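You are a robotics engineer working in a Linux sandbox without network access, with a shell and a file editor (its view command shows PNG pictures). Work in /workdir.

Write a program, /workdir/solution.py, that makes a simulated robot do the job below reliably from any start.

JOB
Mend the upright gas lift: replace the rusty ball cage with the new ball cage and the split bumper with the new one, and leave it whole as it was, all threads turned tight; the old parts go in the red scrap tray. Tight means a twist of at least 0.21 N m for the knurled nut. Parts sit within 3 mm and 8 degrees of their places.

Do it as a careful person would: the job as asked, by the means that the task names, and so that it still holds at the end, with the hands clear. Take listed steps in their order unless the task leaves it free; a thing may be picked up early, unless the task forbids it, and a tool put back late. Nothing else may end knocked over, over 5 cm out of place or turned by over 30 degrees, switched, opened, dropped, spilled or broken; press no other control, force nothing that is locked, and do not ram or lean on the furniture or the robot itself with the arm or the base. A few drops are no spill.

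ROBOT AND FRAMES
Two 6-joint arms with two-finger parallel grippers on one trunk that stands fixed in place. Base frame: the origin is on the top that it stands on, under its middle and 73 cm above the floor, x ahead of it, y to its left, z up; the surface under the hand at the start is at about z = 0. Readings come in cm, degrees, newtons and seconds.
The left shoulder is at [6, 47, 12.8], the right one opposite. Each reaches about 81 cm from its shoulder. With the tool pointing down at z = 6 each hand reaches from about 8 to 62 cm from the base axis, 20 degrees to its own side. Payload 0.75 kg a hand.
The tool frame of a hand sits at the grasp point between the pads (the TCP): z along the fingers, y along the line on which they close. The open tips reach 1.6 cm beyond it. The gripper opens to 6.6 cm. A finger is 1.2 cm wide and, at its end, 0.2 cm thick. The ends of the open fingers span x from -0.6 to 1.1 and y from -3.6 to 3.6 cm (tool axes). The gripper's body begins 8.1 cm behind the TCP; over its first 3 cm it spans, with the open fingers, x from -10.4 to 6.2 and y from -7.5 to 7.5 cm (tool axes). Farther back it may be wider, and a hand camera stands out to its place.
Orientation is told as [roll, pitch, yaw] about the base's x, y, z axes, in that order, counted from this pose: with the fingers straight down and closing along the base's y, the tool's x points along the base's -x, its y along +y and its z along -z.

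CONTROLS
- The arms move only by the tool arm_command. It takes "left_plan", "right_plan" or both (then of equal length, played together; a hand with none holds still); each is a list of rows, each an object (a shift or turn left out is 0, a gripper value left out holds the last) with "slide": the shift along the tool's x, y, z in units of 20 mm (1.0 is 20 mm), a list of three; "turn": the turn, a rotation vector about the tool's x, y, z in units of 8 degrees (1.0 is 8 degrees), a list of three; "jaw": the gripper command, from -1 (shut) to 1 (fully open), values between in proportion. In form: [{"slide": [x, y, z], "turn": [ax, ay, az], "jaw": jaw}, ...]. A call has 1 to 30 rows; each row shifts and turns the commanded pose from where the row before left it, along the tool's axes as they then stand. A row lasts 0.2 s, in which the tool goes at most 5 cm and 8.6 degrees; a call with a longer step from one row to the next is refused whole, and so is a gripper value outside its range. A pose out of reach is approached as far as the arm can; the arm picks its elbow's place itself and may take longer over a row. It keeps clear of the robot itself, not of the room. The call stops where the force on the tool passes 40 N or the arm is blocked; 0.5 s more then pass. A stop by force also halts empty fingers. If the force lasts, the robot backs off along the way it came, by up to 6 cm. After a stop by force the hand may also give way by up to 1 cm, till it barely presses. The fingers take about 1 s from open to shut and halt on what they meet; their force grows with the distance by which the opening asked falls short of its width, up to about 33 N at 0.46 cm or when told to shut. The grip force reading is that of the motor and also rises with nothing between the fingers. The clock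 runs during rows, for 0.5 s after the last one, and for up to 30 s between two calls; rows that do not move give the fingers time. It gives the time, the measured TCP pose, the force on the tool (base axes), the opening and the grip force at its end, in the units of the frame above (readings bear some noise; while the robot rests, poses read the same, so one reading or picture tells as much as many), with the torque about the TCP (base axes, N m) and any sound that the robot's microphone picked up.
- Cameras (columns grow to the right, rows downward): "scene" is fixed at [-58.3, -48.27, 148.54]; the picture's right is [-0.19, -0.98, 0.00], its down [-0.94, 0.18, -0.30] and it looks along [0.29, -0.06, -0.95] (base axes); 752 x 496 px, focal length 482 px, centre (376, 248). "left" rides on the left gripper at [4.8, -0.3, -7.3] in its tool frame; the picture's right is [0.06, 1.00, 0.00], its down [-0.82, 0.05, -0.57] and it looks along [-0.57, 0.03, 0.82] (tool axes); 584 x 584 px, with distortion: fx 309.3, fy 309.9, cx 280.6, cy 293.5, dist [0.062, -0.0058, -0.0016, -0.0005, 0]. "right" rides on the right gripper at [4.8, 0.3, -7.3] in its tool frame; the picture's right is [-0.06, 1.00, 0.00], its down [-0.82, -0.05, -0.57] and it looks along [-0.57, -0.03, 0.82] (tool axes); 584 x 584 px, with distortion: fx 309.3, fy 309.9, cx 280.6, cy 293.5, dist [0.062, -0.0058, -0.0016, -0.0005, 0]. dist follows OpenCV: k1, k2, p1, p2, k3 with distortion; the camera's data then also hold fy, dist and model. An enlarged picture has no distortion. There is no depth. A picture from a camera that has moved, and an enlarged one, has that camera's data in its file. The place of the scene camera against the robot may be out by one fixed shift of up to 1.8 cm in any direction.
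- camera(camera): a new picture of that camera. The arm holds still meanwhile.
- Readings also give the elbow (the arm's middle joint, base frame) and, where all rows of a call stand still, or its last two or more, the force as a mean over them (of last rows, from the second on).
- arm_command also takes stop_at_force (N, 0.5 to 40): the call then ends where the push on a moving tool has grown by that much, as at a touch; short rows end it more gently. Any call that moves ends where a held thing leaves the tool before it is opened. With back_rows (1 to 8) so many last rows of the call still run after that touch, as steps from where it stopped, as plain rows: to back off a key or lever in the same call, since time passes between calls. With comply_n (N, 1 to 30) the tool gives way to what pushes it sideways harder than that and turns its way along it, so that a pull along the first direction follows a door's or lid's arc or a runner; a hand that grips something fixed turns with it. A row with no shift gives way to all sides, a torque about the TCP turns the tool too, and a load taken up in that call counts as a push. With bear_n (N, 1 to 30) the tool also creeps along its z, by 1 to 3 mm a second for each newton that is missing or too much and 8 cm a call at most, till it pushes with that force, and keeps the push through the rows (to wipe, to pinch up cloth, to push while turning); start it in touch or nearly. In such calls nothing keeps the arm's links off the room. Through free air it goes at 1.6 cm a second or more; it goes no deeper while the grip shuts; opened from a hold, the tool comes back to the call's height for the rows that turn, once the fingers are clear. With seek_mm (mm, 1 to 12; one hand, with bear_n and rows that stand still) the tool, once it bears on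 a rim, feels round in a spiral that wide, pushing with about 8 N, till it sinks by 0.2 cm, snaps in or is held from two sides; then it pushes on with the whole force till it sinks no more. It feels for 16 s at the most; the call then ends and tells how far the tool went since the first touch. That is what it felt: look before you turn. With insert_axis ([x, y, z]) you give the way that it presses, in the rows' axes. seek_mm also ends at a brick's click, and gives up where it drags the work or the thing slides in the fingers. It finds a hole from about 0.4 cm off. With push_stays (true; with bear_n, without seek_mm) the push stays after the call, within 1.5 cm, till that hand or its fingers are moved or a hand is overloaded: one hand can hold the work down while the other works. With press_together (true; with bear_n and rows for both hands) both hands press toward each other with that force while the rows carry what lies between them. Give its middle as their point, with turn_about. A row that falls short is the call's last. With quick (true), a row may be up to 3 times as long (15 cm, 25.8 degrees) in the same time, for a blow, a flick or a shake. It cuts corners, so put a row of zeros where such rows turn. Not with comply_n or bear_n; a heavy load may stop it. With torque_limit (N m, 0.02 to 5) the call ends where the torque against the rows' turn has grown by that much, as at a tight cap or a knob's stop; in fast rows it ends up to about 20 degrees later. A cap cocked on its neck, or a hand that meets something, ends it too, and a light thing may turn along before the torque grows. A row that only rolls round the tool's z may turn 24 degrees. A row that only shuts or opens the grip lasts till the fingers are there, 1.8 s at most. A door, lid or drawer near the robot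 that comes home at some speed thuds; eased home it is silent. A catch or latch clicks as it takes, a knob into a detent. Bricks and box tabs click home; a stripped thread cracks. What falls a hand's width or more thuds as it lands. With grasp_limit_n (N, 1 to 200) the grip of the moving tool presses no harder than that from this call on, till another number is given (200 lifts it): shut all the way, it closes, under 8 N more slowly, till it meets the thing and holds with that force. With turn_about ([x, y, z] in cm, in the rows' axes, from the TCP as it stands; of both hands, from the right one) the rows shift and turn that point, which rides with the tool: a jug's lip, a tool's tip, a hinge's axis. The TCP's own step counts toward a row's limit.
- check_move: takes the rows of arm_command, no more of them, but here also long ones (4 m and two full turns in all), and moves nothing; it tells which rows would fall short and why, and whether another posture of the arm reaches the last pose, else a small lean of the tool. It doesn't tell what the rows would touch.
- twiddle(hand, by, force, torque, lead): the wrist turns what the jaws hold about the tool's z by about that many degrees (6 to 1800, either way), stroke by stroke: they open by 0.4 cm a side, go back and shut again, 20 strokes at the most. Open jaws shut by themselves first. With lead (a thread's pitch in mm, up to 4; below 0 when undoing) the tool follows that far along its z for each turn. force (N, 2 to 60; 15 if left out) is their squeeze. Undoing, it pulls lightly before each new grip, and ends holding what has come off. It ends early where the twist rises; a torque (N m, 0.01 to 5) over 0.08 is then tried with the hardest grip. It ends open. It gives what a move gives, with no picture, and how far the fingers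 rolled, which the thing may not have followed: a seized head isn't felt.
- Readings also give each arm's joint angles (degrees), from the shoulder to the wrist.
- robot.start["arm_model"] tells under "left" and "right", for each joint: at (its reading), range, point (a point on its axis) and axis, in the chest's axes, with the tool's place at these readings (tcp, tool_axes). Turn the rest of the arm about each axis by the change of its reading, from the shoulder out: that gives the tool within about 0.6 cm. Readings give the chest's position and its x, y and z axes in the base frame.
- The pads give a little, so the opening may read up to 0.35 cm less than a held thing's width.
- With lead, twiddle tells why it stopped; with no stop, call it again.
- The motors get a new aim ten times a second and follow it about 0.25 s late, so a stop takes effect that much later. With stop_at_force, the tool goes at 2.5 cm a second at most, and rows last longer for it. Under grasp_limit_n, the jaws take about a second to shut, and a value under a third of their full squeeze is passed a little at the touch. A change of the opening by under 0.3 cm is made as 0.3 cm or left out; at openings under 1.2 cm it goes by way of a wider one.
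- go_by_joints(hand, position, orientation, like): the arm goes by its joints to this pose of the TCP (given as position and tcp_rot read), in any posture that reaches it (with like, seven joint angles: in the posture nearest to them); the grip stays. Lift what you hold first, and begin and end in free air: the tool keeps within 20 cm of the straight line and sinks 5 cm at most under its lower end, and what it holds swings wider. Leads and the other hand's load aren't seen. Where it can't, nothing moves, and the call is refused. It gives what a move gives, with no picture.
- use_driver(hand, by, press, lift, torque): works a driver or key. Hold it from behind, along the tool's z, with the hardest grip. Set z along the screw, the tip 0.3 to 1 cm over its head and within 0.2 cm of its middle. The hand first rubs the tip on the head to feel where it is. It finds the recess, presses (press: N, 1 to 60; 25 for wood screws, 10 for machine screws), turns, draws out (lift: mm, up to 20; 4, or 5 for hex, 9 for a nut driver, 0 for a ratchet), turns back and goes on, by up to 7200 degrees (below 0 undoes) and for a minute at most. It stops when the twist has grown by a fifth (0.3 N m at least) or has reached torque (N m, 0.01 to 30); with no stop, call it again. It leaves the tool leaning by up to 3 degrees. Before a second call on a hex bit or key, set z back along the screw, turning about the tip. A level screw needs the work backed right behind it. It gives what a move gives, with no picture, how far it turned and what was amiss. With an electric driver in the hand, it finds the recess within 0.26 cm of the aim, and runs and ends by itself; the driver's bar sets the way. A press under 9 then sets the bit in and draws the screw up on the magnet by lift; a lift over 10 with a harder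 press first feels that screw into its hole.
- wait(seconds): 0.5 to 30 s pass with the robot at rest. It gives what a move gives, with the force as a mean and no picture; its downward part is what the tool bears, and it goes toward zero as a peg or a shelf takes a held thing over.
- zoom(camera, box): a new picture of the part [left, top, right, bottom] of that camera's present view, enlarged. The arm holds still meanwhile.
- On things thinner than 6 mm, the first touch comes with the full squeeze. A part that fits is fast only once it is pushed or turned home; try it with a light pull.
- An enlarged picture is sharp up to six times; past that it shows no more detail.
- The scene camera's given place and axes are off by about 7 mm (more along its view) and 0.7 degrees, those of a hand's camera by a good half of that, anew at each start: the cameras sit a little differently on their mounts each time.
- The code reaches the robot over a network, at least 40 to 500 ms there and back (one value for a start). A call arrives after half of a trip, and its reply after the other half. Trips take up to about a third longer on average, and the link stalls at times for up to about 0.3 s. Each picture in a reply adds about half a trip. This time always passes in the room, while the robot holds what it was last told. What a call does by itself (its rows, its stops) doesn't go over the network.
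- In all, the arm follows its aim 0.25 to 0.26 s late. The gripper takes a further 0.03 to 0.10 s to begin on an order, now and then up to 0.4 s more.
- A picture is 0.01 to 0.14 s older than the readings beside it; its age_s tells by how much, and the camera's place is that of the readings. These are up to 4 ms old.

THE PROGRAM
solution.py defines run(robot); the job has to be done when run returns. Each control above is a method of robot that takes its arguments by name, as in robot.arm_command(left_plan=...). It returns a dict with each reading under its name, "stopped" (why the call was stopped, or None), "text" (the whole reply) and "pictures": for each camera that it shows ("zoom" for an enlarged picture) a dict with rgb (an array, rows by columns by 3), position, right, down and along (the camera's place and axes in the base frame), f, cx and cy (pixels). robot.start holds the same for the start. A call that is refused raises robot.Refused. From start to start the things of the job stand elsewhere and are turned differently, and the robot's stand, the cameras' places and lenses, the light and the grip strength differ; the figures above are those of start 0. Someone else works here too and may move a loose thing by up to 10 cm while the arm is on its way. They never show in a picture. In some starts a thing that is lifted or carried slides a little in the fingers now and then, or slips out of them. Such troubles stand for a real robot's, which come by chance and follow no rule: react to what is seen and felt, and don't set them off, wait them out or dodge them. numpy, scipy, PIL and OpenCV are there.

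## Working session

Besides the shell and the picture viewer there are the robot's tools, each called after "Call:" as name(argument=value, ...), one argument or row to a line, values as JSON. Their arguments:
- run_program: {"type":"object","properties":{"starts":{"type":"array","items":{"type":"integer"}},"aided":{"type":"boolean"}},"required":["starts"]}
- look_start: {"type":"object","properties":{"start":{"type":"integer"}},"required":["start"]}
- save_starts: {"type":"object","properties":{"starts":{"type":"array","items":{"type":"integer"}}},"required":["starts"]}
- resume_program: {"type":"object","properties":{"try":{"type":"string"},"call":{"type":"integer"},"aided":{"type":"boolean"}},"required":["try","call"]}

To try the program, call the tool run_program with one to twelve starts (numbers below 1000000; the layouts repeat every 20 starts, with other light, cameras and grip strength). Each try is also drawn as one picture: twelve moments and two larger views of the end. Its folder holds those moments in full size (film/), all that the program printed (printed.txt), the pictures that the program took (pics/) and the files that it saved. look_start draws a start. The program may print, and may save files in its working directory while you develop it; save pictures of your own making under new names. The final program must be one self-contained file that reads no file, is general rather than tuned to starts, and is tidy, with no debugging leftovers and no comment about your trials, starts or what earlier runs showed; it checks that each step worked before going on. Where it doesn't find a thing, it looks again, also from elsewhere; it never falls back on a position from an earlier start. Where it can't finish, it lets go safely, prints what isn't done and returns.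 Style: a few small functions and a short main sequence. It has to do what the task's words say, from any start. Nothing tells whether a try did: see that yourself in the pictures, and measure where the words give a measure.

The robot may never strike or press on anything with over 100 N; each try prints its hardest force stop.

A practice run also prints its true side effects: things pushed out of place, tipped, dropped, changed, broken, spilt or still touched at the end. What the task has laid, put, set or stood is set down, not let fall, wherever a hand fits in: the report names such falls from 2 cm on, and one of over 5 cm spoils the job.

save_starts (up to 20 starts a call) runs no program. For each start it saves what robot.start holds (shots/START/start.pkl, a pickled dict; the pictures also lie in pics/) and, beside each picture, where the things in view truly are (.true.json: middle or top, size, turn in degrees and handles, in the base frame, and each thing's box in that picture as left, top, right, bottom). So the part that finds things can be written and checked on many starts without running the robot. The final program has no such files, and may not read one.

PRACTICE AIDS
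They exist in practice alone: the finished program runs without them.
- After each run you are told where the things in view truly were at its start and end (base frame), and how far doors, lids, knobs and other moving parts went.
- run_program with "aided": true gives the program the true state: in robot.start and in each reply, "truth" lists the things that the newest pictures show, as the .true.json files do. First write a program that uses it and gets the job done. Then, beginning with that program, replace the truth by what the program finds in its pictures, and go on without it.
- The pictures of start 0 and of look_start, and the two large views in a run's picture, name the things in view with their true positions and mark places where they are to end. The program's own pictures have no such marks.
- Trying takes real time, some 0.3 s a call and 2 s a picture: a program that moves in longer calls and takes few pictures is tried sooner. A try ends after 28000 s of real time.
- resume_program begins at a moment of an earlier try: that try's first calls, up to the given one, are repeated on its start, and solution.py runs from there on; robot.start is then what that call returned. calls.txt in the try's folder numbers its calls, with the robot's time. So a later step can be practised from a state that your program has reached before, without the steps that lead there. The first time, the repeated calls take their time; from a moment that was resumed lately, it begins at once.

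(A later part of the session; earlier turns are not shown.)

```bash
cd /workdir && cat src/e_bench.py src/d_arm.py
```

```text
class Part:
    """A ring-shaped part: its shape, how high the fingertips take it, its height on the stand, and its top's tone."""

    def __init__(self, name, shape, grip, seat, tone, worn=False):
        self.name, self.shape, self.grip, self.seat, self.tone, self.worn = name, shape, grip, seat, np.array(tone), worn
        self.radius, self.height = shape[0][0], shape[0][2]
        self.opening = min(OPEN, 2 * self.radius + 1.4)
        self.squeeze = 8 if shape is BUMPER else 200
        self.hollow = self.height - 0.5 if shape is TUBE else 0
        self.berth = HANDOVER if worn else (-7, 29) if shape is TUBE else (2, 13)
        self.place = None

    def seated(self):
        return [(radius, low + self.seat, high + self.seat, *rest) for radius, low, high, *rest in self.shape]

    def grasp(self, place, axes):
        """The tool pose in which the fingers take the part at this place."""
        return place + (self.grip + 0.45 * abs(axes[2, 0])) * UP - axes @ [0 if self.shape is NUT else PAD, 0, TIP], axes

    def spotted(self, view, place, span, rise=0.5, least=0.55):
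        """The part's place, if the picture shows it within the span of this one; else None."""
        place, _, match = locate(view, self.shape, place, span, rise=rise)
        off = top_tone(view, self.shape, place) - self.tone
        P('   spotted?', self.name, place, match, 'tone', off + self.tone, 'dist %.0f' % np.linalg.norm(place - view.eye)) if match > .7 or span != .4 else 0  #D
        return place if match > least and abs(off[0]) < 0.55 and np.linalg.norm(off[1:]) < 0.22 else None


def clearance(place, axes, gap, discs):
    """The room between the hand in this pose and each of these discs (x, y, z, radius)."""
    x, y, z = ((discs[:, :3] - place) @ axes).T
    rise = TIP + 0.8 - z
    fingers = [0.13 + 0.39 * rise, 0.82 + 0.19 * rise, gap / 2 + 0.38 + 0.476 * rise]
    back, front, side = np.where(rise > 9.7, [[10.4], [6.2], [7.5]], fingers)
    room = np.hypot(np.maximum(0, np.maximum(-back - x, x - front)), np.maximum(0, abs(y) - side)) - discs[:, 3]
    return np.where(rise > 0, room, 9)


class Bench:
    """What is known of the work place: where the stand, the tray, the loose parts and the bare board are."""

    CELL = 0.25

    def __init__(self, robot, stack, loose):
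        self.fitter, self.helper = Arm(robot, "left"), Arm(robot, "right")
        self.stack, self.loose = list(stack), list(loose)
        self.stand = self.tray = self.busy = None
        self.bare = False

    def other(self, arm):
        return self.helper if arm is self.fitter else self.fitter

    def shape(self, but=None):
        return STAND + [drum for part in self.stack if part is not but for drum in part.seated()]

    def lying(self, but=None):
        return [part for part in self.loose if part.place is not None and part is not but]

    def obstacles(self, but=None):
        """Discs (x, y, z, radius) that fill the stand and the loose parts."""
        things = [(part.place, part.shape) for part in self.lying(but)] + [(self.stand, self.shape())]
        return np.array([[*(place + z * UP), radius] for place, shape in things for radius, low, high, *_ in shape
                         for z in np.arange(high, low, -1.0)])

    def cells(self, chosen):
        """The places on the board of every other chosen cell of its plan."""
        cells = np.argwhere(chosen[::2, ::2]) * 2 * self.CELL + [span[0] for span in WORKSPACE]
        return np.c_[cells, np.full(len(cells), self.stand[2])]

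    def approach(self, arm, part, place, tilt=0, pose=None):
        """A tool pose in which the arm can hold the part at this place, clear of the others and of pegs and the like; or None."""
        discs, clutter = self.obstacles(but=part), self.cells(~self.bare)
        discs = discs[(discs[:, 2] > place[2] + 0.3) | (level_distance(discs, place) > discs[:, 3])]
        clutter = clutter[abs(level_distance(clutter, place) - part.radius - 3) < 2.1]
        clutter = np.c_[clutter + 2 * UP, np.full(len(clutter), 0.2)]
        costs = []
        for yaw in range(-170, 190, 10):
            at, axes = (pose or part.grasp)(place, attitude(0, tilt, yaw))
            if arm.reaches(at + 4 * UP, axes) and clearance(at, axes, part.opening, discs).min() > 1 - abs(tilt) / 60:
                costs.append((np.maximum(0, 0.7 - clearance(at, axes, part.opening, clutter)).sum() + abs(yaw) / 40, (at, axes)))
        return min(costs, key=lambda cost: cost[0], default=(0, None))[1]

    def use(self, arm):
        """Gives this arm the room: the other one goes aside."""
        if arm is not self.busy:
            self.rest(self.other(arm))
            self.busy = arm

    def rest(self, arm):
        self.travel(arm, np.array([arm.shoulder[0] + 16, arm.shoulder[1] * 0.72, 27]), attitude())

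    def travel(self, arm, place, axes):
        """Goes up, across and down; over the stand's height unless the low way is clear."""
        hang = arm.hang() * UP
        height, turn = max(arm.place[2], place[2]), np.linalg.norm(turn_between(arm.axes, axes))
        way, discs = np.linspace([*arm.place[:2], height], [*place[:2], height], 25), self.obstacles()
        if turn > 35 or any(clearance(at - hang, turned, OPEN, discs).min() < 2 for at in way for turned in (arm.axes, axes)):
            height = max(height, self.stand[2] + ROD_TIP + TIP + hang[2] + 1.3)
        if height > arm.place[2] + 0.5:
            arm.move(arm.within_reach(np.r_[arm.place[:2], height], arm.wanted))
        if abs(arm.last_joint(place, axes) - arm.side * arm.angles[5]) > 80:
            arm.roll(arm.last_joint(place, axes))
        if height > place[2] + 0.5:
            arm.move(arm.within_reach(np.r_[place[:2], height], axes), axes)
        arm.move(arm.within_reach(place, axes), axes)

    def sight_stand(self, view):
        """Notes the stand's rough place if it shows anywhere in this picture. Returns whether it does."""
        foot = green_foot(view)
        place, _, match = (None, None, 0) if foot is None else first_sight(view, self.shape(), foot)
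        if match > 0.5:
            self.stand = place
        return match > 0.5

    def find_stand(self):
        """Finds the stand roughly, and gives its work to the nearer arm."""
        for yaw in (None, 60, -60):
            for arm in (self.fitter, self.helper):
                if yaw:
                    arm.move(np.array([22, arm.side * 20, 29]), attitude(yaw=yaw))
                if self.sight_stand(arm.look()):
                    if level_distance(self.helper.shoulder, self.stand) < level_distance(self.fitter.shoulder, self.stand):
                        self.fitter, self.helper = self.helper, self.fitter
                    return
        raise Setback("the stand is nowhere to be seen")

    def calibrate(self, arm):
        """Calibrates the camera on the fingers, then the joints on the upright stand."""
        self.use(arm)
        axes = attitude(yaw=0 if arm is self.fitter else bearing(self.stand - arm.shoulder))
        known = None if arm is self.fitter else self.stand + 12 * UP
        stand, sights, mounted = self.stand, [], False
        for back, aside, height in ((2, 0, 28), (4, 6, 24), (4, -5, 24), (1, 0, 23.5), (3, 3, 27), (0, -3, 26), (6, 0, 25)):
            arm.move(arm.within_reach(stand + axes @ [back, aside, -height], axes), axes)
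            mounted = mounted or arm.calibrate_camera()
            view = arm.look()
            place, frame, match = fit(view, solid(self.shape()), stand, LEVEL, [1, 1, 0.01, 1, 1, 1], (14, 8, 5, 3, 2, 2))
            if not sights or match < 0.7:
                place, frame, match = first_sight(view, self.shape(), stand)
            P(arm.hand, 'sight', place, turn_between(LEVEL, frame), match)  #D
            if mounted and match > 0.65:
                sights.append((arm.angles, arm.axes.T @ (place + 12 * frame[:, 2] - arm.place), arm.axes.T @ frame[:, 2]))
                stand = arm.calibrate_joints(sights, known) - 12 * UP
                around = view.project(place + 7.5 * RIM)[None]
                arm.board = np.median((view.tones(around) + view.board)[view.sees(around)], axis=0)
            if len(sights) == 4:
                self.stand = stand if known is None else self.stand
                return
        raise Setback(f"the {arm.hand} camera doesn't show the stand and the fingers well enough")

    def views(self, arm):
        """Pictures of this arm's side of the bench, from one place after another."""
        self.use(arm)
        for ahead, aside, yaw in ((-6, 17, 0), (8, 15, 0), (-15, 5, 0), (-3, 17, 80), (-3, 17, -80), (-15, 28, 0), (8, 32, 0)):
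            self.travel(arm, self.stand + [ahead, arm.side * aside, 23], attitude(yaw=yaw))
            yield arm.look()

    def lost(self):
        return [part for part in self.loose if part.place is None and part not in (self.fitter.part, self.helper.part)]

    def missing(self):
        return [part.name for part in self.lost()] + ["the scrap tray"] * (self.tray is None)

    def note(self, view):
        """Notes the bare board, and whatever is missing and shows in this picture."""
        self.bare = self.bare | bare_board(view, self.stand[2], self.CELL)
        self.tray = self.tray or red_tray(view, self.stand[2] + 3)
        for part in self.lost():
            for middle in circles(view, part.radius, self.stand[2] + part.height):
                if part.place is None and all(view.apart(middle, other.place + other.height * UP) > 1.5 for other in self.lying()):
                    place = part.spotted(view, middle - part.height * UP, span=0.4, rise=1.5, least=0.72)
                    if place is not None and -1 < place[2] - self.stand[2] < 2.5:
                        part.place = place

    def search(self):
        """Looks round till nothing is missing."""
        for arm in (self.busy, self.other(self.busy)):
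            views = self.views(arm)
            while self.missing() and (view := next(views, None)):
                self.note(view)
        if self.missing():
            raise Setback(" and ".join(self.missing()) + " cannot be found")

    def free_spot(self, arm, wish, taker):
        """A roomy spot of bare board near the wish, where the arm can put its part and the taker can get it."""
        part, room = arm.part, cv2.distanceTransform(self.bare.astype(np.uint8), cv2.DIST_L2, 3) * self.CELL
        spots, room = self.cells(room >= 0), room[::2, ::2].ravel()
        free = (room > part.radius + 0.8) & (level_distance(spots, self.stand) > 11.5)
        for other in self.lying():
            free &= level_distance(spots, other.place) > part.radius + other.radius + 2.5
        cost = level_distance(spots, wish) + 6 * np.maximum(0, 3.6 - room)
        for spot in spots[free][np.argsort(cost[free])]:
            pose = self.approach(arm, part, spot, pose=arm.holding_at)
            if pose and self.approach(taker, part, spot):
                return spot, pose[1]
        raise Setback("there is no free spot for " + part.name)

    def in_tray(self, place):
        middle, along = self.tray
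        return abs((place - middle) @ along) < 6.5 and abs((place - middle) @ np.cross(UP, along)) < 4.5

    def see_stand(self, view, but=None):
        """Measures the stand's place anew. Returns whether the picture shows it well enough."""
        for span in (0, 1.5):
            place, _, match = locate(view, self.shape(but), self.stand, span, lean=0.1)
            P('   stand', place, match)  #D
            if match > (0.52 if span else 0.6):
                self.stand = place
                return True
        return False

    def check_stand(self, view):
        """Measures the stand's place; if it isn't there, looks for it from farther back."""
        if not self.see_stand(view):
            arm = self.fitter
            arm.move(arm.within_reach(arm.place + [-4, 0, 4], arm.wanted))
            self.sight_stand(arm.look())
            raise Setback("the stand is not where it was")

    def on_top(self, view, part):
        """Whether the stack ends with this part's top."""
        top = part.seat + part.height
        over = stack_height(view, part.radius, self.stand, max(15, top - 2)) - top
        P('   on top', part.name, over)  #D
        pickle.dump((view.rgb, view.eye, view.axes, view.focal, view.centre, view.dist, view.board, view.masked, self.stand, part.name, [p.name for p in self.stack]), open('dbg/top%03d.pkl' % REC.n, 'wb'))  #D
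        return -0.25 < over < 0.42


class Arm:
    """One arm: its kinematics, the calibration of its joints and camera, and motion against joint friction."""

    FRICTION = np.array([0.28, 0.58, 0.45, 0.15, 0.15, 0.4])

    def __init__(self, robot, hand):
        self.robot, self.hand = robot, hand
        model, chest = robot.start["arm_model"][hand], np.array(robot.start["chest position"])
        self.home = np.array(model["at"])[JOINTS]
        self.pivots = np.array(model["point"])[JOINTS] + chest
        self.hinges = np.array(model["axis"])[JOINTS]
        self.home_pose = np.array(model["tcp"]) + chest, Rotation.from_matrix(np.array(model["tool_axes"]).T).as_matrix()
        self.shoulder = self.pivots[1]
        self.side = np.sign(self.shoulder[1])
        self.offset = np.zeros(6)
        self.sag = np.array([0, -0.35, -0.05, 0.2, 0, 0])
        self.board = np.zeros(3, np.float32)
        self.part = self.last_part = self.hold = None
        self.read(robot.start)
        self.aim, self.wanted = self.angles, self.axes
        picture = robot.start["pictures"][hand]
        lens = Rotation.from_matrix(np.array([picture["right"], picture["down"], picture["along"]]).T).as_matrix()
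        self.mount = self.axes.T @ (picture["position"] - self.place), self.axes.T @ lens

    def forward(self, angles):
        axes, shift, hinges, pivots = np.eye(3), np.zeros(3), [], []
        for hinge, pivot, turn in zip(self.hinges, self.pivots, spin(self.hinges * (angles - self.home)[:, None])):
            hinges.append(axes @ hinge)
            pivots.append(axes @ pivot + shift)
            shift, axes = shift + axes @ (pivot - turn @ pivot), axes @ turn
        place = axes @ self.home_pose[0] + shift
        jacobian = np.vstack([np.radians(np.cross(hinges, place - np.array(pivots))).T, np.array(hinges).T])
        return place, axes @ self.home_pose[1], jacobian

    def inverse(self, place, axes, angles):
        for _ in range(40):
            at, frame, jacobian = self.forward(angles)
            miss = np.r_[place - at, turn_between(frame, axes)]
            if abs(miss).max() < 1e-4:
                return angles
            step = np.linalg.lstsq(jacobian, miss, rcond=None)[0]
            angles = angles + step * min(1, 15 / abs(step).max())
        raise Setback("a place is out of the arm's reach")

    def within_reach(self, place, axes):
        """This place, drawn in toward the shoulder as far as the arm needs."""
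        wrist = place - WRIST * axes[:, 2] - self.shoulder
        share = np.sqrt(REACH ** 2 - wrist[2] ** 2) / np.hypot(*wrist[:2])
        return place - np.r_[wrist[:2], 0] * max(0, 1 - share)

    def last_joint(self, place, axes):
        """About the angle of the last joint in this pose, anticlockwise from above."""
        toward = place - WRIST * axes[:, 2] - self.shoulder
        return (bearing(np.cross(axes[:, 1], UP)) - bearing(toward) + 180) % 360 - 180

    def reaches(self, place, axes):
        return np.allclose(self.within_reach(place, axes), place) and abs(self.last_joint(place, axes)) < STROKE - 10

    def read(self, reply):
        self.reply = reply
        rough = np.array(reply[self.hand + "_joint angles"])[JOINTS]
        self.angles = self.inverse(np.array(reply[self.hand + "_position"]), attitude(*reply[self.hand + "_tcp_rot"]), rough)
        self.place, self.axes = self.forward(self.angles + self.offset)[:2]
        self.gap, self.twist = reply[self.hand + "_finger_gap"], reply[self.hand + "_moment"][2]

    def command(self, rows, aim, **options):
        """Plays rows that lead to these joint aims. Returns why the call was stopped, or None."""
        try:
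            self.read(self.robot.arm_command(**{self.hand + "_plan": rows}, **options))
        except self.robot.Refused as why:
            raise Setback(f"a move was refused ({why})") from why
        self.aim = self.angles if self.reply["stopped"] else aim
        return self.reply["stopped"]

    def send(self, aims):
        """Plays a list of joint aims as rows."""
        for first in range(0, len(aims), 30):
            rows, (place, axes, _) = [], self.forward(self.aim)
            for aim in aims[first:first + 30]:
                at, frame, _ = self.forward(aim)
                rows.append({"slide": (axes.T @ (at - place) / 2).tolist(), "turn": (axes.T @ turn_between(axes, frame) / 8).tolist()})
                place, axes = at, frame
            if self.command(rows, aim):
                raise Setback(self.reply["stopped"])

    def move(self, place, axes=None, step=2.5, learn=True):
        """Goes in a straight line, leading each joint by its friction."""
        self.wanted = self.wanted if axes is None else axes
        turn = turn_between(self.axes, self.wanted)
        count = int(np.ceil(max(np.linalg.norm(place - self.place) / step, np.linalg.norm(turn) / 6, 1)))
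        shares = np.arange(1, count + 1) / count
        if count > 2:
            shares = np.r_[shares[:-1], 1 - 0.5 / count, 1 - 0.15 / count, 1]
        path, angles = [], self.angles + self.offset
        for share in shares:
            angles = self.inverse(self.place + share * (place - self.place), spin(share * turn) @ self.axes, angles)
            path.append(angles - self.offset)
        start, anchor, way, aims = self.angles, self.angles, np.zeros(6), []
        for angles in path:
            moving = abs(angles - anchor) > 0.08
            way, anchor = np.where(moving, np.sign(angles - anchor), way), np.where(moving, angles, anchor)
            aims.append(angles + self.sag + way * self.FRICTION)
        self.send(aims + aims[-1:])
        if learn:
            self.sag = self.sag + 0.4 * ((way != 0) & (abs(self.angles - start) > 0.3)) * np.clip(path[-1] - self.angles, -0.6, 0.6)

    def settle(self, place, sideways=0.06, upward=0.1):
        """Nudges the three big joints till the tool is at the place and stays there with them relaxed. False if it doesn't."""
        sag, relaxed = self.sag, False
        for _ in range(14):
            miss = place - self.place
            there = np.hypot(*miss[:2]) < sideways * (1 + relaxed / 2) and abs(miss[2]) < upward * (1 + relaxed / 2)
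            if there and relaxed:
                return True
            jacobian = self.forward(self.angles + self.offset)[2]
            nudge = np.r_[np.linalg.solve(jacobian[:3, :3], miss), 0, 0, 0] * (not there)
            way = np.sign(nudge) * (abs(nudge) > [0.04, 0.08, 0.1, 1, 1, 1])
            goal, relaxed = self.angles + nudge * abs(way), there
            self.send([np.r_[(goal + self.sag + way * self.FRICTION)[:3], self.aim[3:]]] * 2)
            self.sag = self.sag + 0.4 * abs(way) * np.clip(goal - self.angles, -0.4, 0.4)
        P('   unsettled', place - self.place)  #D
        self.sag = sag
        return False

    def roll(self, angle, step=23.9, **options):
        """Turns the last joint alone to this angle, anticlockwise from above. Returns why it was stopped, or None."""
        start = self.side * self.aim[5]
        count = int(np.ceil(abs(angle - start) / step)) or 1
        rows = [{"turn": [0, 0, (start - angle) / count / 8]}] * count
        stopped = self.command(rows, np.r_[self.aim[:5], self.side * angle], **options)
        self.wanted = self.wanted @ spin(UP * (start - self.side * self.aim[5]))
        return stopped

    def jaws(self, gap, force=200):
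        if gap == 0 or abs(gap - self.gap) > 0.2:
            self.command([{"jaw": min(1.0, 2 * gap / OPEN - 1)}], self.aim, grasp_limit_n=force)

    def grips(self, part):
        return abs(self.gap + 0.12 - 2 * part.radius) < 0.35

    def take(self, part, place):
        """Notes that the fingers hold this part, which stands upright at this place."""
        frame = spin(UP * bearing(np.cross(self.axes[:, 1], UP)))
        self.part = self.last_part = part
        self.hold = self.axes.T @ (place - self.place) * [1, 0, 1], self.axes.T @ frame

    def holding_at(self, place, axes):
        """The tool pose, near this attitude, that puts the held part upright at this place."""
        axes = righting(axes @ self.hold[1][:, 2]) @ axes
        return place - axes @ self.hold[0], axes

    def held_place(self):
        return self.place + self.axes @ self.hold[0]

    def hang(self):
        """How far the held part reaches beyond the fingertips."""
        return self.hold[0][2] - TIP if self.part else 0

    def holds_well(self, part):
        """Whether the fingers hold this part about straight, and deep enough."""
        return self.part is part and self.hang() < part.grip + 0.8 and abs(self.hold[1][0, 2]) < 0.17

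    def see_held(self, view):
        """Measures how the part lies in the fingers, where it may have slid or tipped, and masks it in the picture."""
        part = self.part
        if not self.grips(part):
            raise Setback(part.name + " has left the fingers")
        slides = np.arange(-1, part.height - self.hang() + 0.6, 0.25)
        for slips, tip in (([0], 0), *((slides, tip) for tip in (0, -15, 15, -30, 30))):
            starts = [self.held_place() + slip * self.axes[:, 2] for slip in slips]
            place, axes, match = best_fit(view, part.shape, starts, self.axes @ self.hold[1] @ spin([0, tip, 0]), [0.15, 3, 0.01, 1, 1, 0.5])
            P('   held', part.name, self.axes.T @ (place - self.place), 'lean', (self.axes.T @ axes)[:2, 2] * 57.3, match, len(slips), tip)  #D
            if match > (0.8 if len(slips) == 1 else 0.6):
                break
        else:
            raise Setback(part.name + " lies askew in the fingers")
        self.hold = self.axes.T @ (place - self.place), self.axes.T @ axes
        rim = RIM * (part.radius + 0.1)
        corners = view.project(place + np.vstack([rim, rim + part.height * UP]) @ axes.T)
        cv2.fillConvexPoly(view.masked, cv2.convexHull(corners.round().astype(np.int32)), 255)

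    def lift(self, height, step):
        """Raises the held part till it is seen to be at this height."""
        for _ in range(3):
            self.move(self.within_reach(self.place + (height - self.held_place()[2]) * UP, self.wanted), step=step)
            self.see_held(self.look())
            if self.held_place()[2] > height - 0.7:
                return

    def look(self):
        picture = self.robot.camera(camera=self.hand)["pictures"][self.hand]
        view = View(picture, self.place + self.axes @ self.mount[0], self.axes @ self.mount[1], self.board)
        edges = [start + at[:, None] * way for start, way, at in finger_edges(self.gap, np.linspace(0, 7, 8))]
        for outer, tip, inner in (edges[:3], edges[3:]):
            corners = view.project(self.place + np.vstack([outer[::-1], tip[:1], inner]) @ self.axes.T)
            cv2.fillPoly(view.masked, [corners.round().astype(np.int32)], 255)
        view.masked = cv2.dilate(view.masked, np.ones((5, 5), np.uint8))
        return view

    def calibrate_camera(self):
        """Finds where the camera sits against the open fingers, from their outline in its picture."""
        view = self.look()
        view.masked[:] = 0
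        edges = finger_outline(self.gap)
        shifts = grid((1.4, 0.1), (1.2, 0.1), (1.4, 0.2)) @ self.axes.T
        place = self.place + shifts[best_shift(view, lambda eye: edges, self.place, self.axes, shifts)]
        place, axes, match = fit(view, lambda eye: edges, place, self.axes, [0.8] * 3 + [1] * 3, (5, 3, 2, 2))
        P(self.hand, 'mount', match, axes.T @ (view.eye - place))  #D
        if match > 0.8:
            self.mount = axes.T @ (view.eye - place), axes.T @ view.axes
        return match > 0.8

    def calibrate_joints(self, sights, known):
        """Finds the joint offsets that make all sights (angles, point, axis) agree on one point of an upright axis."""
        def misses(guess):
            parts = [guess[:6] / [0.8, 0.8, 0.8, 3, 3, 3]] + ([] if known is None else [(guess[6:] - known) / 0.2])
            for angles, point, axis in sights:
                place, axes, _ = self.forward(angles + guess[:6])
                parts += [(place + axes @ point - guess[6:]) / 0.07, (axes @ axis)[:2] / np.radians(0.15)]
            return np.concatenate(parts)

        place, axes, _ = self.forward(sights[0][0] + self.offset)
        found = least_squares(misses, np.r_[self.offset, place + axes @ sights[0][1]], loss="soft_l1").x
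        P(self.hand, 'cal', found, 'res %.2f' % abs(misses(found)[6:]).max())  #D
        self.offset = found[:6]
        self.read(self.reply)
        return found[6:]
```

```bash
cd /workdir && cat src/b_vision.py src/c_find.py src/z_debug.py build.sh
```

```text
class View:
    """A picture together with the pose of the camera that took it."""

    def __init__(self, picture, eye, axes, board):
        self.rgb, self.eye, self.axes, self.board = picture["rgb"], eye, axes, board
        self.focal = np.array([picture["f"], picture.get("fy", picture["f"])])
        self.centre = np.array([picture["cx"], picture["cy"]]) - 0.5
        self.dist = np.array(picture.get("dist", np.zeros(5)), float)
        self.smooth = cv2.GaussianBlur(self.rgb.astype(np.float32) / 255, (0, 0), 0.7)
        self.masked = np.zeros(self.rgb.shape[:2], np.uint8)

    def project(self, points):
        local = (points - self.eye) @ self.axes
        depth = np.maximum(local[..., 2], 0.35 * np.linalg.norm(local, axis=-1))
        x, y = local[..., 0] / depth, local[..., 1] / depth
        k1, k2, p1, p2, k3 = self.dist
        rr = x * x + y * y
        gain = 1 + rr * (k1 + rr * (k2 + rr * k3))
        bent = [x * gain + 2 * p1 * x * y + p2 * (rr + 2 * x * x), y * gain + 2 * p2 * x * y + p1 * (rr + 2 * y * y)]
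        return np.stack(bent, -1) * self.focal + self.centre

    def apart(self, point, other):
        """How far the line of sight through a point passes from another point."""
        return np.linalg.norm(np.cross(point - self.eye, other - self.eye)) / np.linalg.norm(point - self.eye)

    def sample(self, pixels, image=None, border=0):
        pixels = pixels.astype(np.float32)
        image = self.smooth if image is None else image
        return cv2.remap(image, pixels[..., 0], pixels[..., 1], cv2.INTER_LINEAR, borderValue=border)

    def sees(self, pixels):
        return self.sample(pixels, self.masked, 255) == 0

    def tones(self, pixels):
        """Logarithms of the colours at these pixels, against the board's colour."""
        return np.log(self.sample(pixels) + 0.02) - self.board

    def plan(self, height, cell):
        """The level plane at this height, seen from above: its points, their tones, and which of them are in view."""
        x, y = np.meshgrid(*(np.arange(*span, cell) for span in WORKSPACE), indexing="ij")
        points = np.dstack([x, y, np.full_like(x, height)])
        pixels = self.project(points)
        return points, self.tones(pixels), self.sees(pixels)

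    def normals(self, points, tangents):
        pixels = self.project(points)
        along = self.project(points + 0.01 * tangents) - pixels
        along /= np.linalg.norm(along, axis=-1, keepdims=True) + 1e-9
        return pixels, along[..., ::-1] * [1, -1]

    def edges(self, pixels, normals, reach):
        """The strongest edge near each pixel along its normal: its place, its strength, and whether it is in view."""
        steps = np.arange(-reach - 1, reach + 1.01, 0.5)
        line = pixels[:, None] + normals[:, None] * steps[:, None]
        colours = self.sample(line)
        slope = np.linalg.norm(colours[:, 2:] - colours[:, :-2], axis=2)
        before, here, after = slope[:, :-2], slope[:, 1:-1], slope[:, 2:]
        peaks = here * ((here >= before) & (here >= after))
        best = np.arange(len(pixels)), np.argmax(peaks * np.exp(-0.5 * (steps[2:-2] / reach) ** 2), 1)
        bend = np.minimum(before[best] - 2 * here[best] + after[best], -1e-9)
        shift = steps[2:-2][best[1]] + np.clip(0.25 * (before[best] - after[best]) / bend, -0.25, 0.25)
        return pixels + normals * shift[:, None], peaks[best], self.sees(line).all(1)


def hidden(points, eye, radius, low, high):
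    """Which points an upright cylinder on the z axis hides from the eye."""
    ray = eye - points
    ends = (np.array([[low + 0.02], [high]]) - points[:, 2]) / ray[:, 2]
    first, last = np.maximum(ends.min(0), 1e-3), np.minimum(ends.max(0), 1)
    nearest = np.clip(-(points[:, :2] * ray[:, :2]).sum(1) / (ray[:, :2] ** 2).sum(1), first, last)
    return (last > first) & (np.linalg.norm(points[:, :2] + nearest[:, None] * ray[:, :2], axis=1) < radius)


def outline(shape, eye):
    """Points and tangents of the visible edges of a stack of drums (radius, bottom, top, rounding, bore)."""
    out, around = RIM, np.cross(UP, RIM)
    points, tangents = [], []
    for index, (radius, low, high, rounding, bore) in enumerate(shape):
        facing = out @ eye > radius
        found = []
        for height, side, keep in ((high, 1, ~facing | (rounding == 0)), (low, -1, facing)):
            core = out * (radius - rounding) + UP * (height - side * rounding)
            ray = eye - core
            slant = np.clip(side * (np.arctan2(ray[:, 2], (ray * out).sum(1)) - np.pi / 2), 0, np.pi / 2)[:, None]
            found.append(((core + rounding * (out * np.cos(slant) + side * UP * np.sin(slant)))[keep], around[keep]))
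        if bore:
            found.append(((out * bore + UP * high)[::2], around[::2]))
        if np.hypot(*eye[:2]) > radius:
            heights = np.arange(low + rounding + 0.1, high - rounding - 0.05, 0.25)
            for side in (1, -1):
                angle = np.arctan2(eye[1], eye[0]) + side * np.arccos(radius / np.hypot(*eye[:2]))
                flank = radius * np.array([np.cos(angle), np.sin(angle), 0]) + heights[:, None] * UP
                found.append((flank, np.tile(UP, (len(flank), 1))))
        for edge, tangent in found:
            shown = np.ones(len(edge), bool)
            for other, drum in enumerate(shape):
                if other != index:
                    shown &= ~hidden(edge, eye, drum[0] + 0.04, drum[1], drum[2])
            points.append(edge[shown])
            tangents.append(tangent[shown])
    return np.vstack(points), np.vstack(tangents)


def finger_edges(gap, lengths):
    """Outer edge, tip and inner edge of each finger in the tool frame, as (start, direction, stations)."""
    for side in (1, -1):
        mirror = np.array([1, side, 1])
        yield np.array([0.815, gap / 2 + 0.38, TIP]) * mirror, np.array([0.19, 0.476, -1]) * mirror, lengths
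        yield np.array([0.815, gap / 2, TIP]) * mirror, np.array([-0.94, 0, 0]), np.linspace(0.15, 0.85, len(lengths))
        yield np.array([-0.125, gap / 2, TIP]) * mirror, np.array([-0.39, 0.115, -1]) * mirror, lengths


def finger_outline(gap):
    edges = list(finger_edges(gap, np.linspace(0.15, 1.5, 22)))
    return (np.vstack([start + at[:, None] * way for start, way, at in edges]),
            np.vstack([np.tile(way, (len(at), 1)) for _, way, at in edges]))


def fit(view, model, place, axes, spread, reaches=(8, 5, 3, 2, 2)):
    """Moves a model's edges onto the picture's. spread: doubt of its turn (degrees) and shift (cm), in its own axes.
    Returns its place, its axes, and the share of its edges in view that match."""
    state, spread = np.zeros(6), np.array(spread, float)

    def posed(change):
        return place + axes @ change[3:], axes @ spin(change[:3])

    def pixels_at(change):
        origin, frame = posed(change)
        return view.project(origin + points @ frame.T)

    for reach in reaches:
        origin, frame = posed(state)
        points, tangents = model(frame.T @ (view.eye - origin))
        pixels, normals = view.normals(origin + points @ frame.T, tangents @ frame.T)
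        targets, strength, seen = view.edges(pixels, normals, reach)
        slopes = np.array([((pixels_at(state + step) - pixels) * normals).sum(1) for step in np.eye(6) * 1e-3]).T * 1e3
        for _ in range(4):
            miss = ((pixels_at(state) - targets) * normals).sum(1)
            weight = seen * np.clip(strength / 0.04 - 0.2, 0, 1) / (1 + (miss / (0.3 * reach)) ** 2) ** 2
            normal = slopes.T @ (weight[:, None] * slopes) + np.diag(spread ** -2)
            state -= np.linalg.solve(normal, slopes.T @ (weight * miss) + state / spread ** 2)
    good = seen & (abs(miss) < 1) & (strength > 0.012)
    return *posed(state), good.sum() / max(seen.sum(), 0.5 * len(seen))


def best_shift(view, model, place, axes, shifts, turns=None):
    """Of many shifts (and small turns) of a model, the index of the one whose edges cross most contrast."""
    points, tangents = model(axes.T @ (view.eye - place))
    keep = slice(None, None, max(1, len(points) // 150))
    arms, tangents = points[keep] @ axes.T, tangents[keep] @ axes.T
    _, normals = view.normals(place + arms, tangents)
    moved = place + arms + shifts[:, None]
    if turns is not None:
        moved = moved + np.cross(np.radians(turns)[:, None], arms)
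    pixels = view.project(moved)
    contrast = np.linalg.norm(view.sample(pixels + 2 * normals) - view.sample(pixels - 2 * normals), axis=2)
    inside = view.sees(pixels + 2 * normals) & view.sees(pixels - 2 * normals)
    return np.argmax((np.sqrt(np.minimum(contrast, 0.3)) * inside).sum(1))


def grid(*spans):
    """All combinations of values within each (half width, step)."""
    axes = [np.arange(-round(half / step), round(half / step) + 1) * step for half, step in spans]
    return np.stack(np.meshgrid(*axes, indexing="ij"), -1).reshape(-1, len(spans))


def solid(shape):
    return lambda eye: outline(shape, eye)


def best_fit(view, shape, starts, axes, spread):
    return max((fit(view, solid(shape), start, axes, spread, (5, 3, 2, 2)) for start in starts), key=lambda found: found[2])


def locate(view, shape, place, span=0.0, lean=0.01, rise=0.5):
    """Fits an upright shape that stands within the span of this place."""
    starts = [place]
    if span:
        shifts = grid((span, span / 15), (span, span / 15), (0, 1))
        starts.append(place + shifts[best_shift(view, solid(shape), place, LEVEL, shifts)])
    return best_fit(view, shape, starts, LEVEL, [lean, lean, 0.01, 1, 1, rise])


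def first_sight(view, shape, place):
    """Fits the stand in a picture whose camera pose is several degrees off."""
    place = locate(view, shape[:1], place, span=4, rise=2)[0]
    turns = grid((8, 0.5), (8, 0.5), (0, 1))
    axes = spin(turns[best_shift(view, solid(shape), place, LEVEL, 0 * turns, turns)])
    return fit(view, solid(shape), place, axes, [3, 3, 0.01, 1, 1, 1])


def green_foot(view):
    """The rough place of the stand's green foot, or None."""
    points, tones, seen = view.plan(2.8, 0.25)
    greenness = tones[..., 1] - tones[..., 0]
    green = seen & (greenness - np.median(greenness[seen]) > 0.33)
    disc = cv2.getStructuringElement(cv2.MORPH_ELLIPSE, (49, 49)).astype(np.float32)
    share = cv2.filter2D(green.astype(np.float32), -1, disc / disc.sum())
    return points.reshape(-1, 3)[share.argmax()] - 1.6 * UP if share.max() > 0.25 else None


def circles(view, radius, height, count=8):
    """The likeliest middles of level circles of this radius at this height."""
    cell = 0.1
    points, tones, seen = view.plan(height, cell)
    gx, gy = (cv2.Sobel(tones, -1, *order) / 8 for order in ((0, 1), (1, 0)))
    strength = (gx * gx + gy * gy).sum(2) + 0.03 ** 2
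    seen = cv2.erode(seen.astype(np.uint8), np.ones((5, 5), np.uint8))
    x, y = np.meshgrid(*[np.arange(-int(radius / cell) - 3, int(radius / cell) + 4) * cell] * 2, indexing="ij")
    rim, angle = np.exp(-0.5 * ((np.hypot(x, y) - radius) / cell) ** 2), 2 * np.arctan2(y, x)
    score = sum(cv2.filter2D(seen * field.sum(2) / strength, -1, rim * wave(angle) / rim.sum())
                for field, wave in ((gx * gx - gy * gy, np.cos), (2 * gx * gy, np.sin)))
    peaks = (score == cv2.dilate(score, np.ones((21, 21), np.uint8))) & (score > 0.25)
    return points[peaks][np.argsort(-score[peaks])[:count]]


def top_tone(view, shape, place):
    """The typical tone of a part's top face, as (brightness, green over red, blue over green)."""
    radius, _, top, _, bore = shape[0]
    points = RIM * (bore + (radius - bore) * np.array([0.2, 0.5, 0.8]))[:, None, None] + top * UP
    tone = np.median(view.tones(view.project(place + points)), axis=(0, 1))
    return np.r_[tone.mean(), np.diff(tone)]


def stack_height(view, radius, stand, about):
    """How high the topmost ring of this radius stands on the rod, by the far half of its rim."""
    def far_rim(eye):
        shown = (RIM @ eye < 0.3 * np.hypot(*eye[:2])) & ~hidden(RIM * radius, eye, 0.6, -1, 3)
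        return RIM[shown] * radius, np.cross(UP, RIM)[shown]

    places = stand + about * UP + grid((0.04, 0.04), (0.04, 0.04), (3, 0.05))
    middle = places.mean(0)
    return (places[best_shift(view, far_rim, middle, LEVEL, places - middle)] - stand)[2]


def bare_board(view, height, cell):
    """Which cells of the plan show nothing but the board."""
    _, tones, seen = view.plan(height, cell)
    hue = np.linalg.norm(np.diff(cv2.GaussianBlur(tones, (0, 0), 1), axis=2), axis=2)
    grain = abs(cv2.GaussianBlur(tones.mean(2), (0, 0), 1) - cv2.GaussianBlur(tones.mean(2), (0, 0), 4))
    return seen & (hue < 0.13) & (grain < 0.07) & (tones.mean(2) > -0.6)


def is_red(tones):
    return (tones[..., 0] - tones[..., 1] > 0.45) & (tones[..., 1] - tones[..., 2] < 0.1)


def red_round(view, place):
    """Whether the picture shows red all round this place."""
    pixels = view.project(place + 2.1 * RIM)[None]
    seen = view.sees(pixels)
    return seen.mean() > 0.4 and is_red(view.tones(pixels))[seen].mean() > 0.75


def red_tray(view, height):
    """The middle of the tray's rim at this height and its long direction, or None unless all of it is in view."""
    cell = 0.2
    points, tones, seen = view.plan(height, cell)
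    red = (seen & is_red(tones)).astype(np.uint8)
    for contour in cv2.findContours(red, cv2.RETR_EXTERNAL, cv2.CHAIN_APPROX_SIMPLE)[0]:
        corners = cv2.boxPoints(cv2.minAreaRect(contour))[:, ::-1] * cell + points[0, 0, :2]
        short, long = sorted(np.diff(corners[:3], axis=0), key=np.linalg.norm)
        if 8 < np.linalg.norm(short) < 12.5 and 12.5 < np.linalg.norm(long) < 17:
            return np.r_[corners.mean(0), height], np.r_[long / np.linalg.norm(long), 0]
    return None




# ---------------------------------------------------------------- development harness
import pickle, time, traceback, os
from PIL import Image
np.set_printoptions(precision=2, suppress=True, linewidth=220)
OUT = open('out.txt', 'w')
def P(*a):
    print(' '.join(' '.join(str(x).split()) if isinstance(x, np.ndarray) else ('%.2f' % x if isinstance(x, float) else str(x)) for x in a), file=OUT, flush=True)
class Rec:
    def __init__(s, robot):
        s.r = robot; s.start = robot.start; s.Refused = robot.Refused; s.log = [('start', {}, robot.start)]; s.n = 0; s.truth = {}
        s.note(robot.start)
    def note(s, o):
        s.now = [t for t in o.get('truth', []) if 'centre' in t]
        for t in o.get('truth', []):
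            if 'centre' in t: s.truth[t['name']] = t
    def __getattr__(s, n):
        def f(**k):
            o = getattr(s.r, n)(**k); s.n += 1; s.note(o)
            s.log.append((n, k, {a: b for a, b in o.items() if a != 'pictures'}))
            if o.get('stopped'): P('  #%d' % s.n, n, 'STOPPED', o['stopped'])
            extra = [a for a in o if not a.startswith(('left', 'right', 'chest')) and a not in ('stopped', 'text', 'time', 'truth', 'pictures', 'taken', 'stops so far') and not a.startswith('stopped in')]
            if extra and n != 'zoom': P('  #%d' % s.n, n, {a: o[a] for a in extra})
            return o
        return f
B = []
TN = {'the split bumper': 'split bumper', 'the new bumper': 'new bumper', 'the rusty ball cage': 'rusty ball cage', 'the new ball cage': 'new ball cage', 'the outer tube': 'outer tube', 'the knurled nut': 'knurled nut', 'the lower washer': 'bearing washer', 'the upper washer': 'bearing washer'}
def T(part):
    if REC.now: P('      truth', [(t['centre'], t['yaw'], t['tilt']) for t in REC.now if t['name'] == TN[part.name]], 'stand', [(t['centre'], t['yaw'], t['tilt']) for t in REC.now if t['name'] == 'piston stand'])
def S(arm, tag=''):
    r = arm.reply
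    P(tag, '#%d' % REC.n, 't%.0f' % r['time'], arm.hand[0], arm.place, turn_between(TOOL_DOWN, arm.axes).round(1), 'gap', arm.gap, 'F', r[arm.hand + '_contact_force'], 'Mz', r[arm.hand + '_moment'][2])
os.makedirs('dbg', exist_ok=True)
def NUTX(bench, nut):
    arm = bench.fitter; view = arm.look()
    place, _, match = locate(view, nut.shape, bench.stand + nut.seat * UP, 0.4)
    P('      nut in tool', arm.axes.T @ (place - arm.place), match)
_fit = fit; NFIT = [0]; DRAW = [True]
def fit(view, model, place, axes, spread, *a, **k):
    out = _fit(view, model, place, axes, spread, *a, **k)
    if DRAW[0] and out[2] > .4:
        if not hasattr(view, 'im'): view.im = view.rgb.copy(); view.im[view.masked > 0, 2] = 90; view.name = 'dbg/%03d.jpg' % REC.n
        pts, tg = model(out[1].T @ (view.eye - out[0]))
        px, nr = view.normals(out[0] + pts @ out[1].T, tg @ out[1].T)
        t, g, seen = view.edges(px, nr, 2)
        for u, ok, s in zip(px, (np.linalg.norm(t - px, axis=1) < 1) & (g > .012), seen):
            if 0 <= u[0] < view.im.shape[1] - 1 and 0 <= u[1] < view.im.shape[0] - 1:
                view.im[int(u[1] + .5), int(u[0] + .5)] = (0, 0, 255) if not s else (0, 255, 0) if ok else (255, 0, 0)
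        Image.fromarray(view.im).save(view.name, quality=92, subsampling=0)
    return out
import re
def hook(owner, name, when, action, before=False):
    inner = owner[name] if isinstance(owner, dict) else getattr(owner, name); done = []
    def f(*a, **k):
        if before and not done and when(*a, **k): done.append(1); P('FAULT', name); action(*a)
        out = inner(*a, **k)
        if not before and not done and when(*a, **k): done.append(1); P('FAULT', name); action(*a)
        return out
    owner.__setitem__(name, f) if isinstance(owner, dict) else setattr(owner, name, f)
def drop(arm):
    arm.jaws(arm.gap + 0.9); arm.command([{}] * 2, arm.aim); arm.jaws(0)
def fail(*a): raise Setback('injected')
def held(arm, name): return arm.part is not None and name in arm.part.name
def carry_drop(bench, arm, spot, axes):
    arm.move(arm.place + 0.7 * (spot - arm.place) * [1, 1, 0]); drop(arm)
def faults():
    m = re.search(r'start(\d+)', os.getcwd()); n = int(m.group(1)) if m else 0
    P('cwd', os.getcwd())
    if not 200 <= n < 300: return
    G = globals(); k = (n - 200) % 12
    low = lambda name: hook(Arm, 'lift', lambda arm, h, **k: held(arm, name) and h < 10, lambda arm, *a: drop(arm))
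    if k == 0: hook(G, 'turn_nut', lambda b, nut, angle, **k: angle == STROKE and nut.seat > 17.45, fail)
    if k == 1:
        hook(G, 'draw_nut', lambda b, nut: b.fitter.part is nut, lambda b, *a: drop(b.fitter))
        hook(G, 'turn_nut', lambda b, nut, angle, **k: -50 < angle < -30, fail)
    if k == 2: hook(G, 'look_beside', lambda b: held(b.fitter, 'upper'), lambda b: drop(b.fitter))
    if k == 3: hook(G, 'set_down', lambda b, arm, *a: held(arm, 'split'), carry_drop, True)
    if k == 4: low('new bumper')
    if k == 5: low('new ball')
    if k == 6: low('nut')
    if k == 7: hook(G, 'line_up', lambda b, *a: held(b.fitter, 'lower'), lambda b, *a: drop(b.fitter))
    if k == 8: hook(G, 'set_down', lambda b, arm, *a: held(arm, 'rusty') and arm is b.helper, lambda b, arm, *a: drop(arm), True)
    if k == 9: hook(G, 'set_down', lambda b, arm, *a: held(arm, 'nut'), carry_drop, True)
    if k == 10: hook(G, 'set_down', lambda b, arm, *a: held(arm, 'lower'), carry_drop, True)
    if k == 11: low('tube')
faults()
_run = run
def run(robot):
    global REC
    REC = Rec(robot)
    try: _run(REC)
    except Exception: P(traceback.format_exc()); raise
    finally: pickle.dump(REC.log, open('log.pkl', 'wb'))
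#!/bin/bash
cd /workdir
if [ "$1" = final ]; then cat src/[a-f]_*.py | grep -v '#D$' > solution.py; else cat src/[a-f]_*.py src/z_debug.py > solution.py; fi
python3 -m py_compile solution.py && wc -l solution.py
```

```bash
cd /workdir && diff -u src_023/f_job.py src/f_job.py | head -300; cat dev/ed.py; ls runs | tail -30
```

```text
--- src_023/f_job.py	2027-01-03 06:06:36.564525557 +0000
+++ src/f_job.py	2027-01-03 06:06:36.597822217 +0000
@@ -27,7 +27,7 @@
     bench.use(arm)
     bench.travel(arm, bench.stand + [PAD, 0, ROD_TIP + TIP + 1.5], attitude())
     view = arm.look()
-    bench.see_stand(view)
+    bench.check_stand(view)
     return view
 
 
@@ -155,7 +155,7 @@
     bench.travel(arm, *arm.holding_at(bench.stand + [0, aside, ROD_TIP + 1.5], attitude()))
     view = arm.look()
     arm.see_held(view)
-    bench.see_stand(view)
+    bench.check_stand(view)
     return view
 
 
@@ -166,8 +166,7 @@
     for looks in range(4):
         view = arm.look()
         arm.see_held(view)
-        with suppress(Setback):
-            bench.see_stand(view)
+        bench.see_stand(view)
         target, axes = arm.holding_at(bench.stand + (ROD_TIP + below + 0.25) * UP, attitude())
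         if looks and level_distance(arm.place, target) < 0.12:
             break
@@ -230,37 +229,36 @@
         raise Setback(part.name + " does not sit in its place")
 
 
-def nut_rise(bench, nut):
-    """How far the nut stands over its seat."""
+def see_nut(bench, nut):
+    """Measures the stand's place and the nut's height on it."""
     view = bench.fitter.look()
-    seat = locate(view, bench.shape()[:-1], bench.stand, lean=0.1)[0] + nut.seat * UP
+    bench.see_stand(view, but=nut)
     rises = np.arange(-0.2, 1.5, 0.02)
-    return rises[best_shift(view, solid(nut.shape), seat, LEVEL, rises[:, None] * UP)]
+    nut.seat = SHOULDER + rises[best_shift(view, solid(nut.shape), bench.stand + SHOULDER * UP, LEVEL, rises[:, None] * UP)]
 
 
 def grip_nut(bench, nut, angle, firm=False):
-    """Takes the nut afresh with the last joint at this angle, and returns how far it stands over its seat.
-    It is held on the wrist's axis for long strokes, or firmly in the middle of the pads for short ones."""
+    """Takes the nut afresh with the last joint at this angle.
+    It is held near the wrist's axis for long strokes, or firmly in the middle of the pads for short ones."""
     arm = bench.fitter
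     arm.jaws(nut.opening)
-    rise = nut_rise(bench, nut)
     arm.roll(angle)
-    target = bench.stand + (nut.seat + rise + nut.grip + TIP) * UP - (PAD if firm else 0.05) * arm.axes[:, 0]
+    see_nut(bench, nut)
+    target = bench.stand + (nut.seat + nut.grip + TIP) * UP - (PAD if firm else PAD / 2) * arm.axes[:, 0]
     if arm.place[2] > target[2] + 0.6 or np.hypot(*arm.axes[:2, 2]) > 0.04:
         arm.move(target + 0.3 * UP, righting(-arm.axes[:, 2]) @ arm.axes, step=0.8)
     arm.settle(target, 0.12, 0.12)
     arm.jaws(0)
-    S(arm, 'grip nut, rise %.2f firm %d' % (rise, firm)); T(nut)  #D
+    S(arm, 'grip nut, rise %.2f firm %d' % (nut.seat - SHOULDER, firm)); T(nut); NUTX(bench, nut)  #D
     if not arm.grips(nut):
         raise Setback("the fingers missed " + nut.name)
-    return rise
 
 
 def turn_nut(bench, nut, angle, step, **options):
     """Turns the gripped nut till the last joint is at this angle. Returns whether the turn was stopped."""
     arm = bench.fitter
     stopped = arm.roll(angle, step, **options)
-    S(arm, '   turned %d' % angle)  #D
+    S(arm, '   turned %d' % angle); abs(angle) > 140 and NUTX(bench, nut)  #D
     if not arm.grips(nut) or level_distance(arm.place, bench.stand) > 0.8:
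         raise Setback("the fingers slid off " + nut.name)
     return bool(stopped)
@@ -269,7 +267,7 @@
 def draw_nut(bench, nut):
     """Draws the nut up with a light grip. Returns whether it came."""
     arm = bench.fitter
-    arm.take(nut, bench.stand + (nut.seat + THREAD) * UP)
+    arm.take(nut, bench.stand + nut.seat * UP)
     arm.jaws(0, force=6)
     with suppress(Setback):
         arm.move(arm.place + 1.6 * UP, step=0.4, learn=False)
@@ -291,9 +289,9 @@
     grip_nut(bench, nut, 0, firm=True)
     turn_nut(bench, nut, 30, step=3)
     for _ in range(14):
-        rise = grip_nut(bench, nut, -STROKE)
+        grip_nut(bench, nut, -STROKE)
         turn_nut(bench, nut, STROKE, step=20)
-        if rise > THREAD - 0.1 and draw_nut(bench, nut):
+        if nut.seat > THREAD_START and draw_nut(bench, nut):
             return
     raise Setback("the nut does not come off")
 
@@ -330,7 +328,7 @@
     if nut in bench.stack:
         view_stand(bench)
     else:
-        bring_on(bench, nut, nut.seat + THREAD - 0.1)
+        bring_on(bench, nut, THREAD_START)
         arm.part = None
         S(arm, 'nut set'); T(nut)  #D
         turn_nut(bench, nut, 20 - STROKE, step=10, torque_limit=0.2)
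@@ -340,7 +338,8 @@
             T(nut); P('TIGHT idle', np.median(idle))  #D
             arm.jaws(nut.opening)
             arm.move(arm.place + 2.5 * UP, step=1)
-            if nut_rise(bench, nut) < 0.35:
+            see_nut(bench, nut)
+            if nut.seat < SHOULDER + 0.35:
                 return
             unscrew(bench, nut)
             break
def sub(p,a,b):
    p='/workdir/src/'+p; s=open(p).read(); assert s.count(a)==1,(p,s.count(a),a); open(p,'w').write(s.replace(a,b))
def redef(p,name,new):
    """replace def `name` (top level or method) by new text"""
    import re
    p='/workdir/src/'+p; L=open(p).read().split('\n')
    i=[k for k,l in enumerate(L) if re.match(r'\s*def %s\('%name,l)]; assert len(i)==1,(name,i); i=i[0]
    ind=len(L[i])-len(L[i].lstrip()); j=i+1
    while j<len(L) and (not L[j].strip() or len(L[j])-len(L[j].lstrip())>ind): j+=1
    while not L[j-1].strip(): j-=1
    if not new.strip():
        while j<len(L)-1 and not L[j].strip(): j+=1
        L[i:j]=[]
    else: L[i:j]=new.strip('\n').split('\n')
    open(p,'w').write('\n'.join(L))
022_start29
023_start100
023_start101
023_start102
023_start103
023_start104
023_start105
023_start106
023_start107
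023_start108
023_start109
023_start110
023_start111
024_start108
025_start108
026_start108
027_start108
028_start108
029_start200
029_start201
029_start202
029_start203
029_start204
029_start205
029_start206
029_start207
029_start208
029_start209
029_start210
029_start211
```

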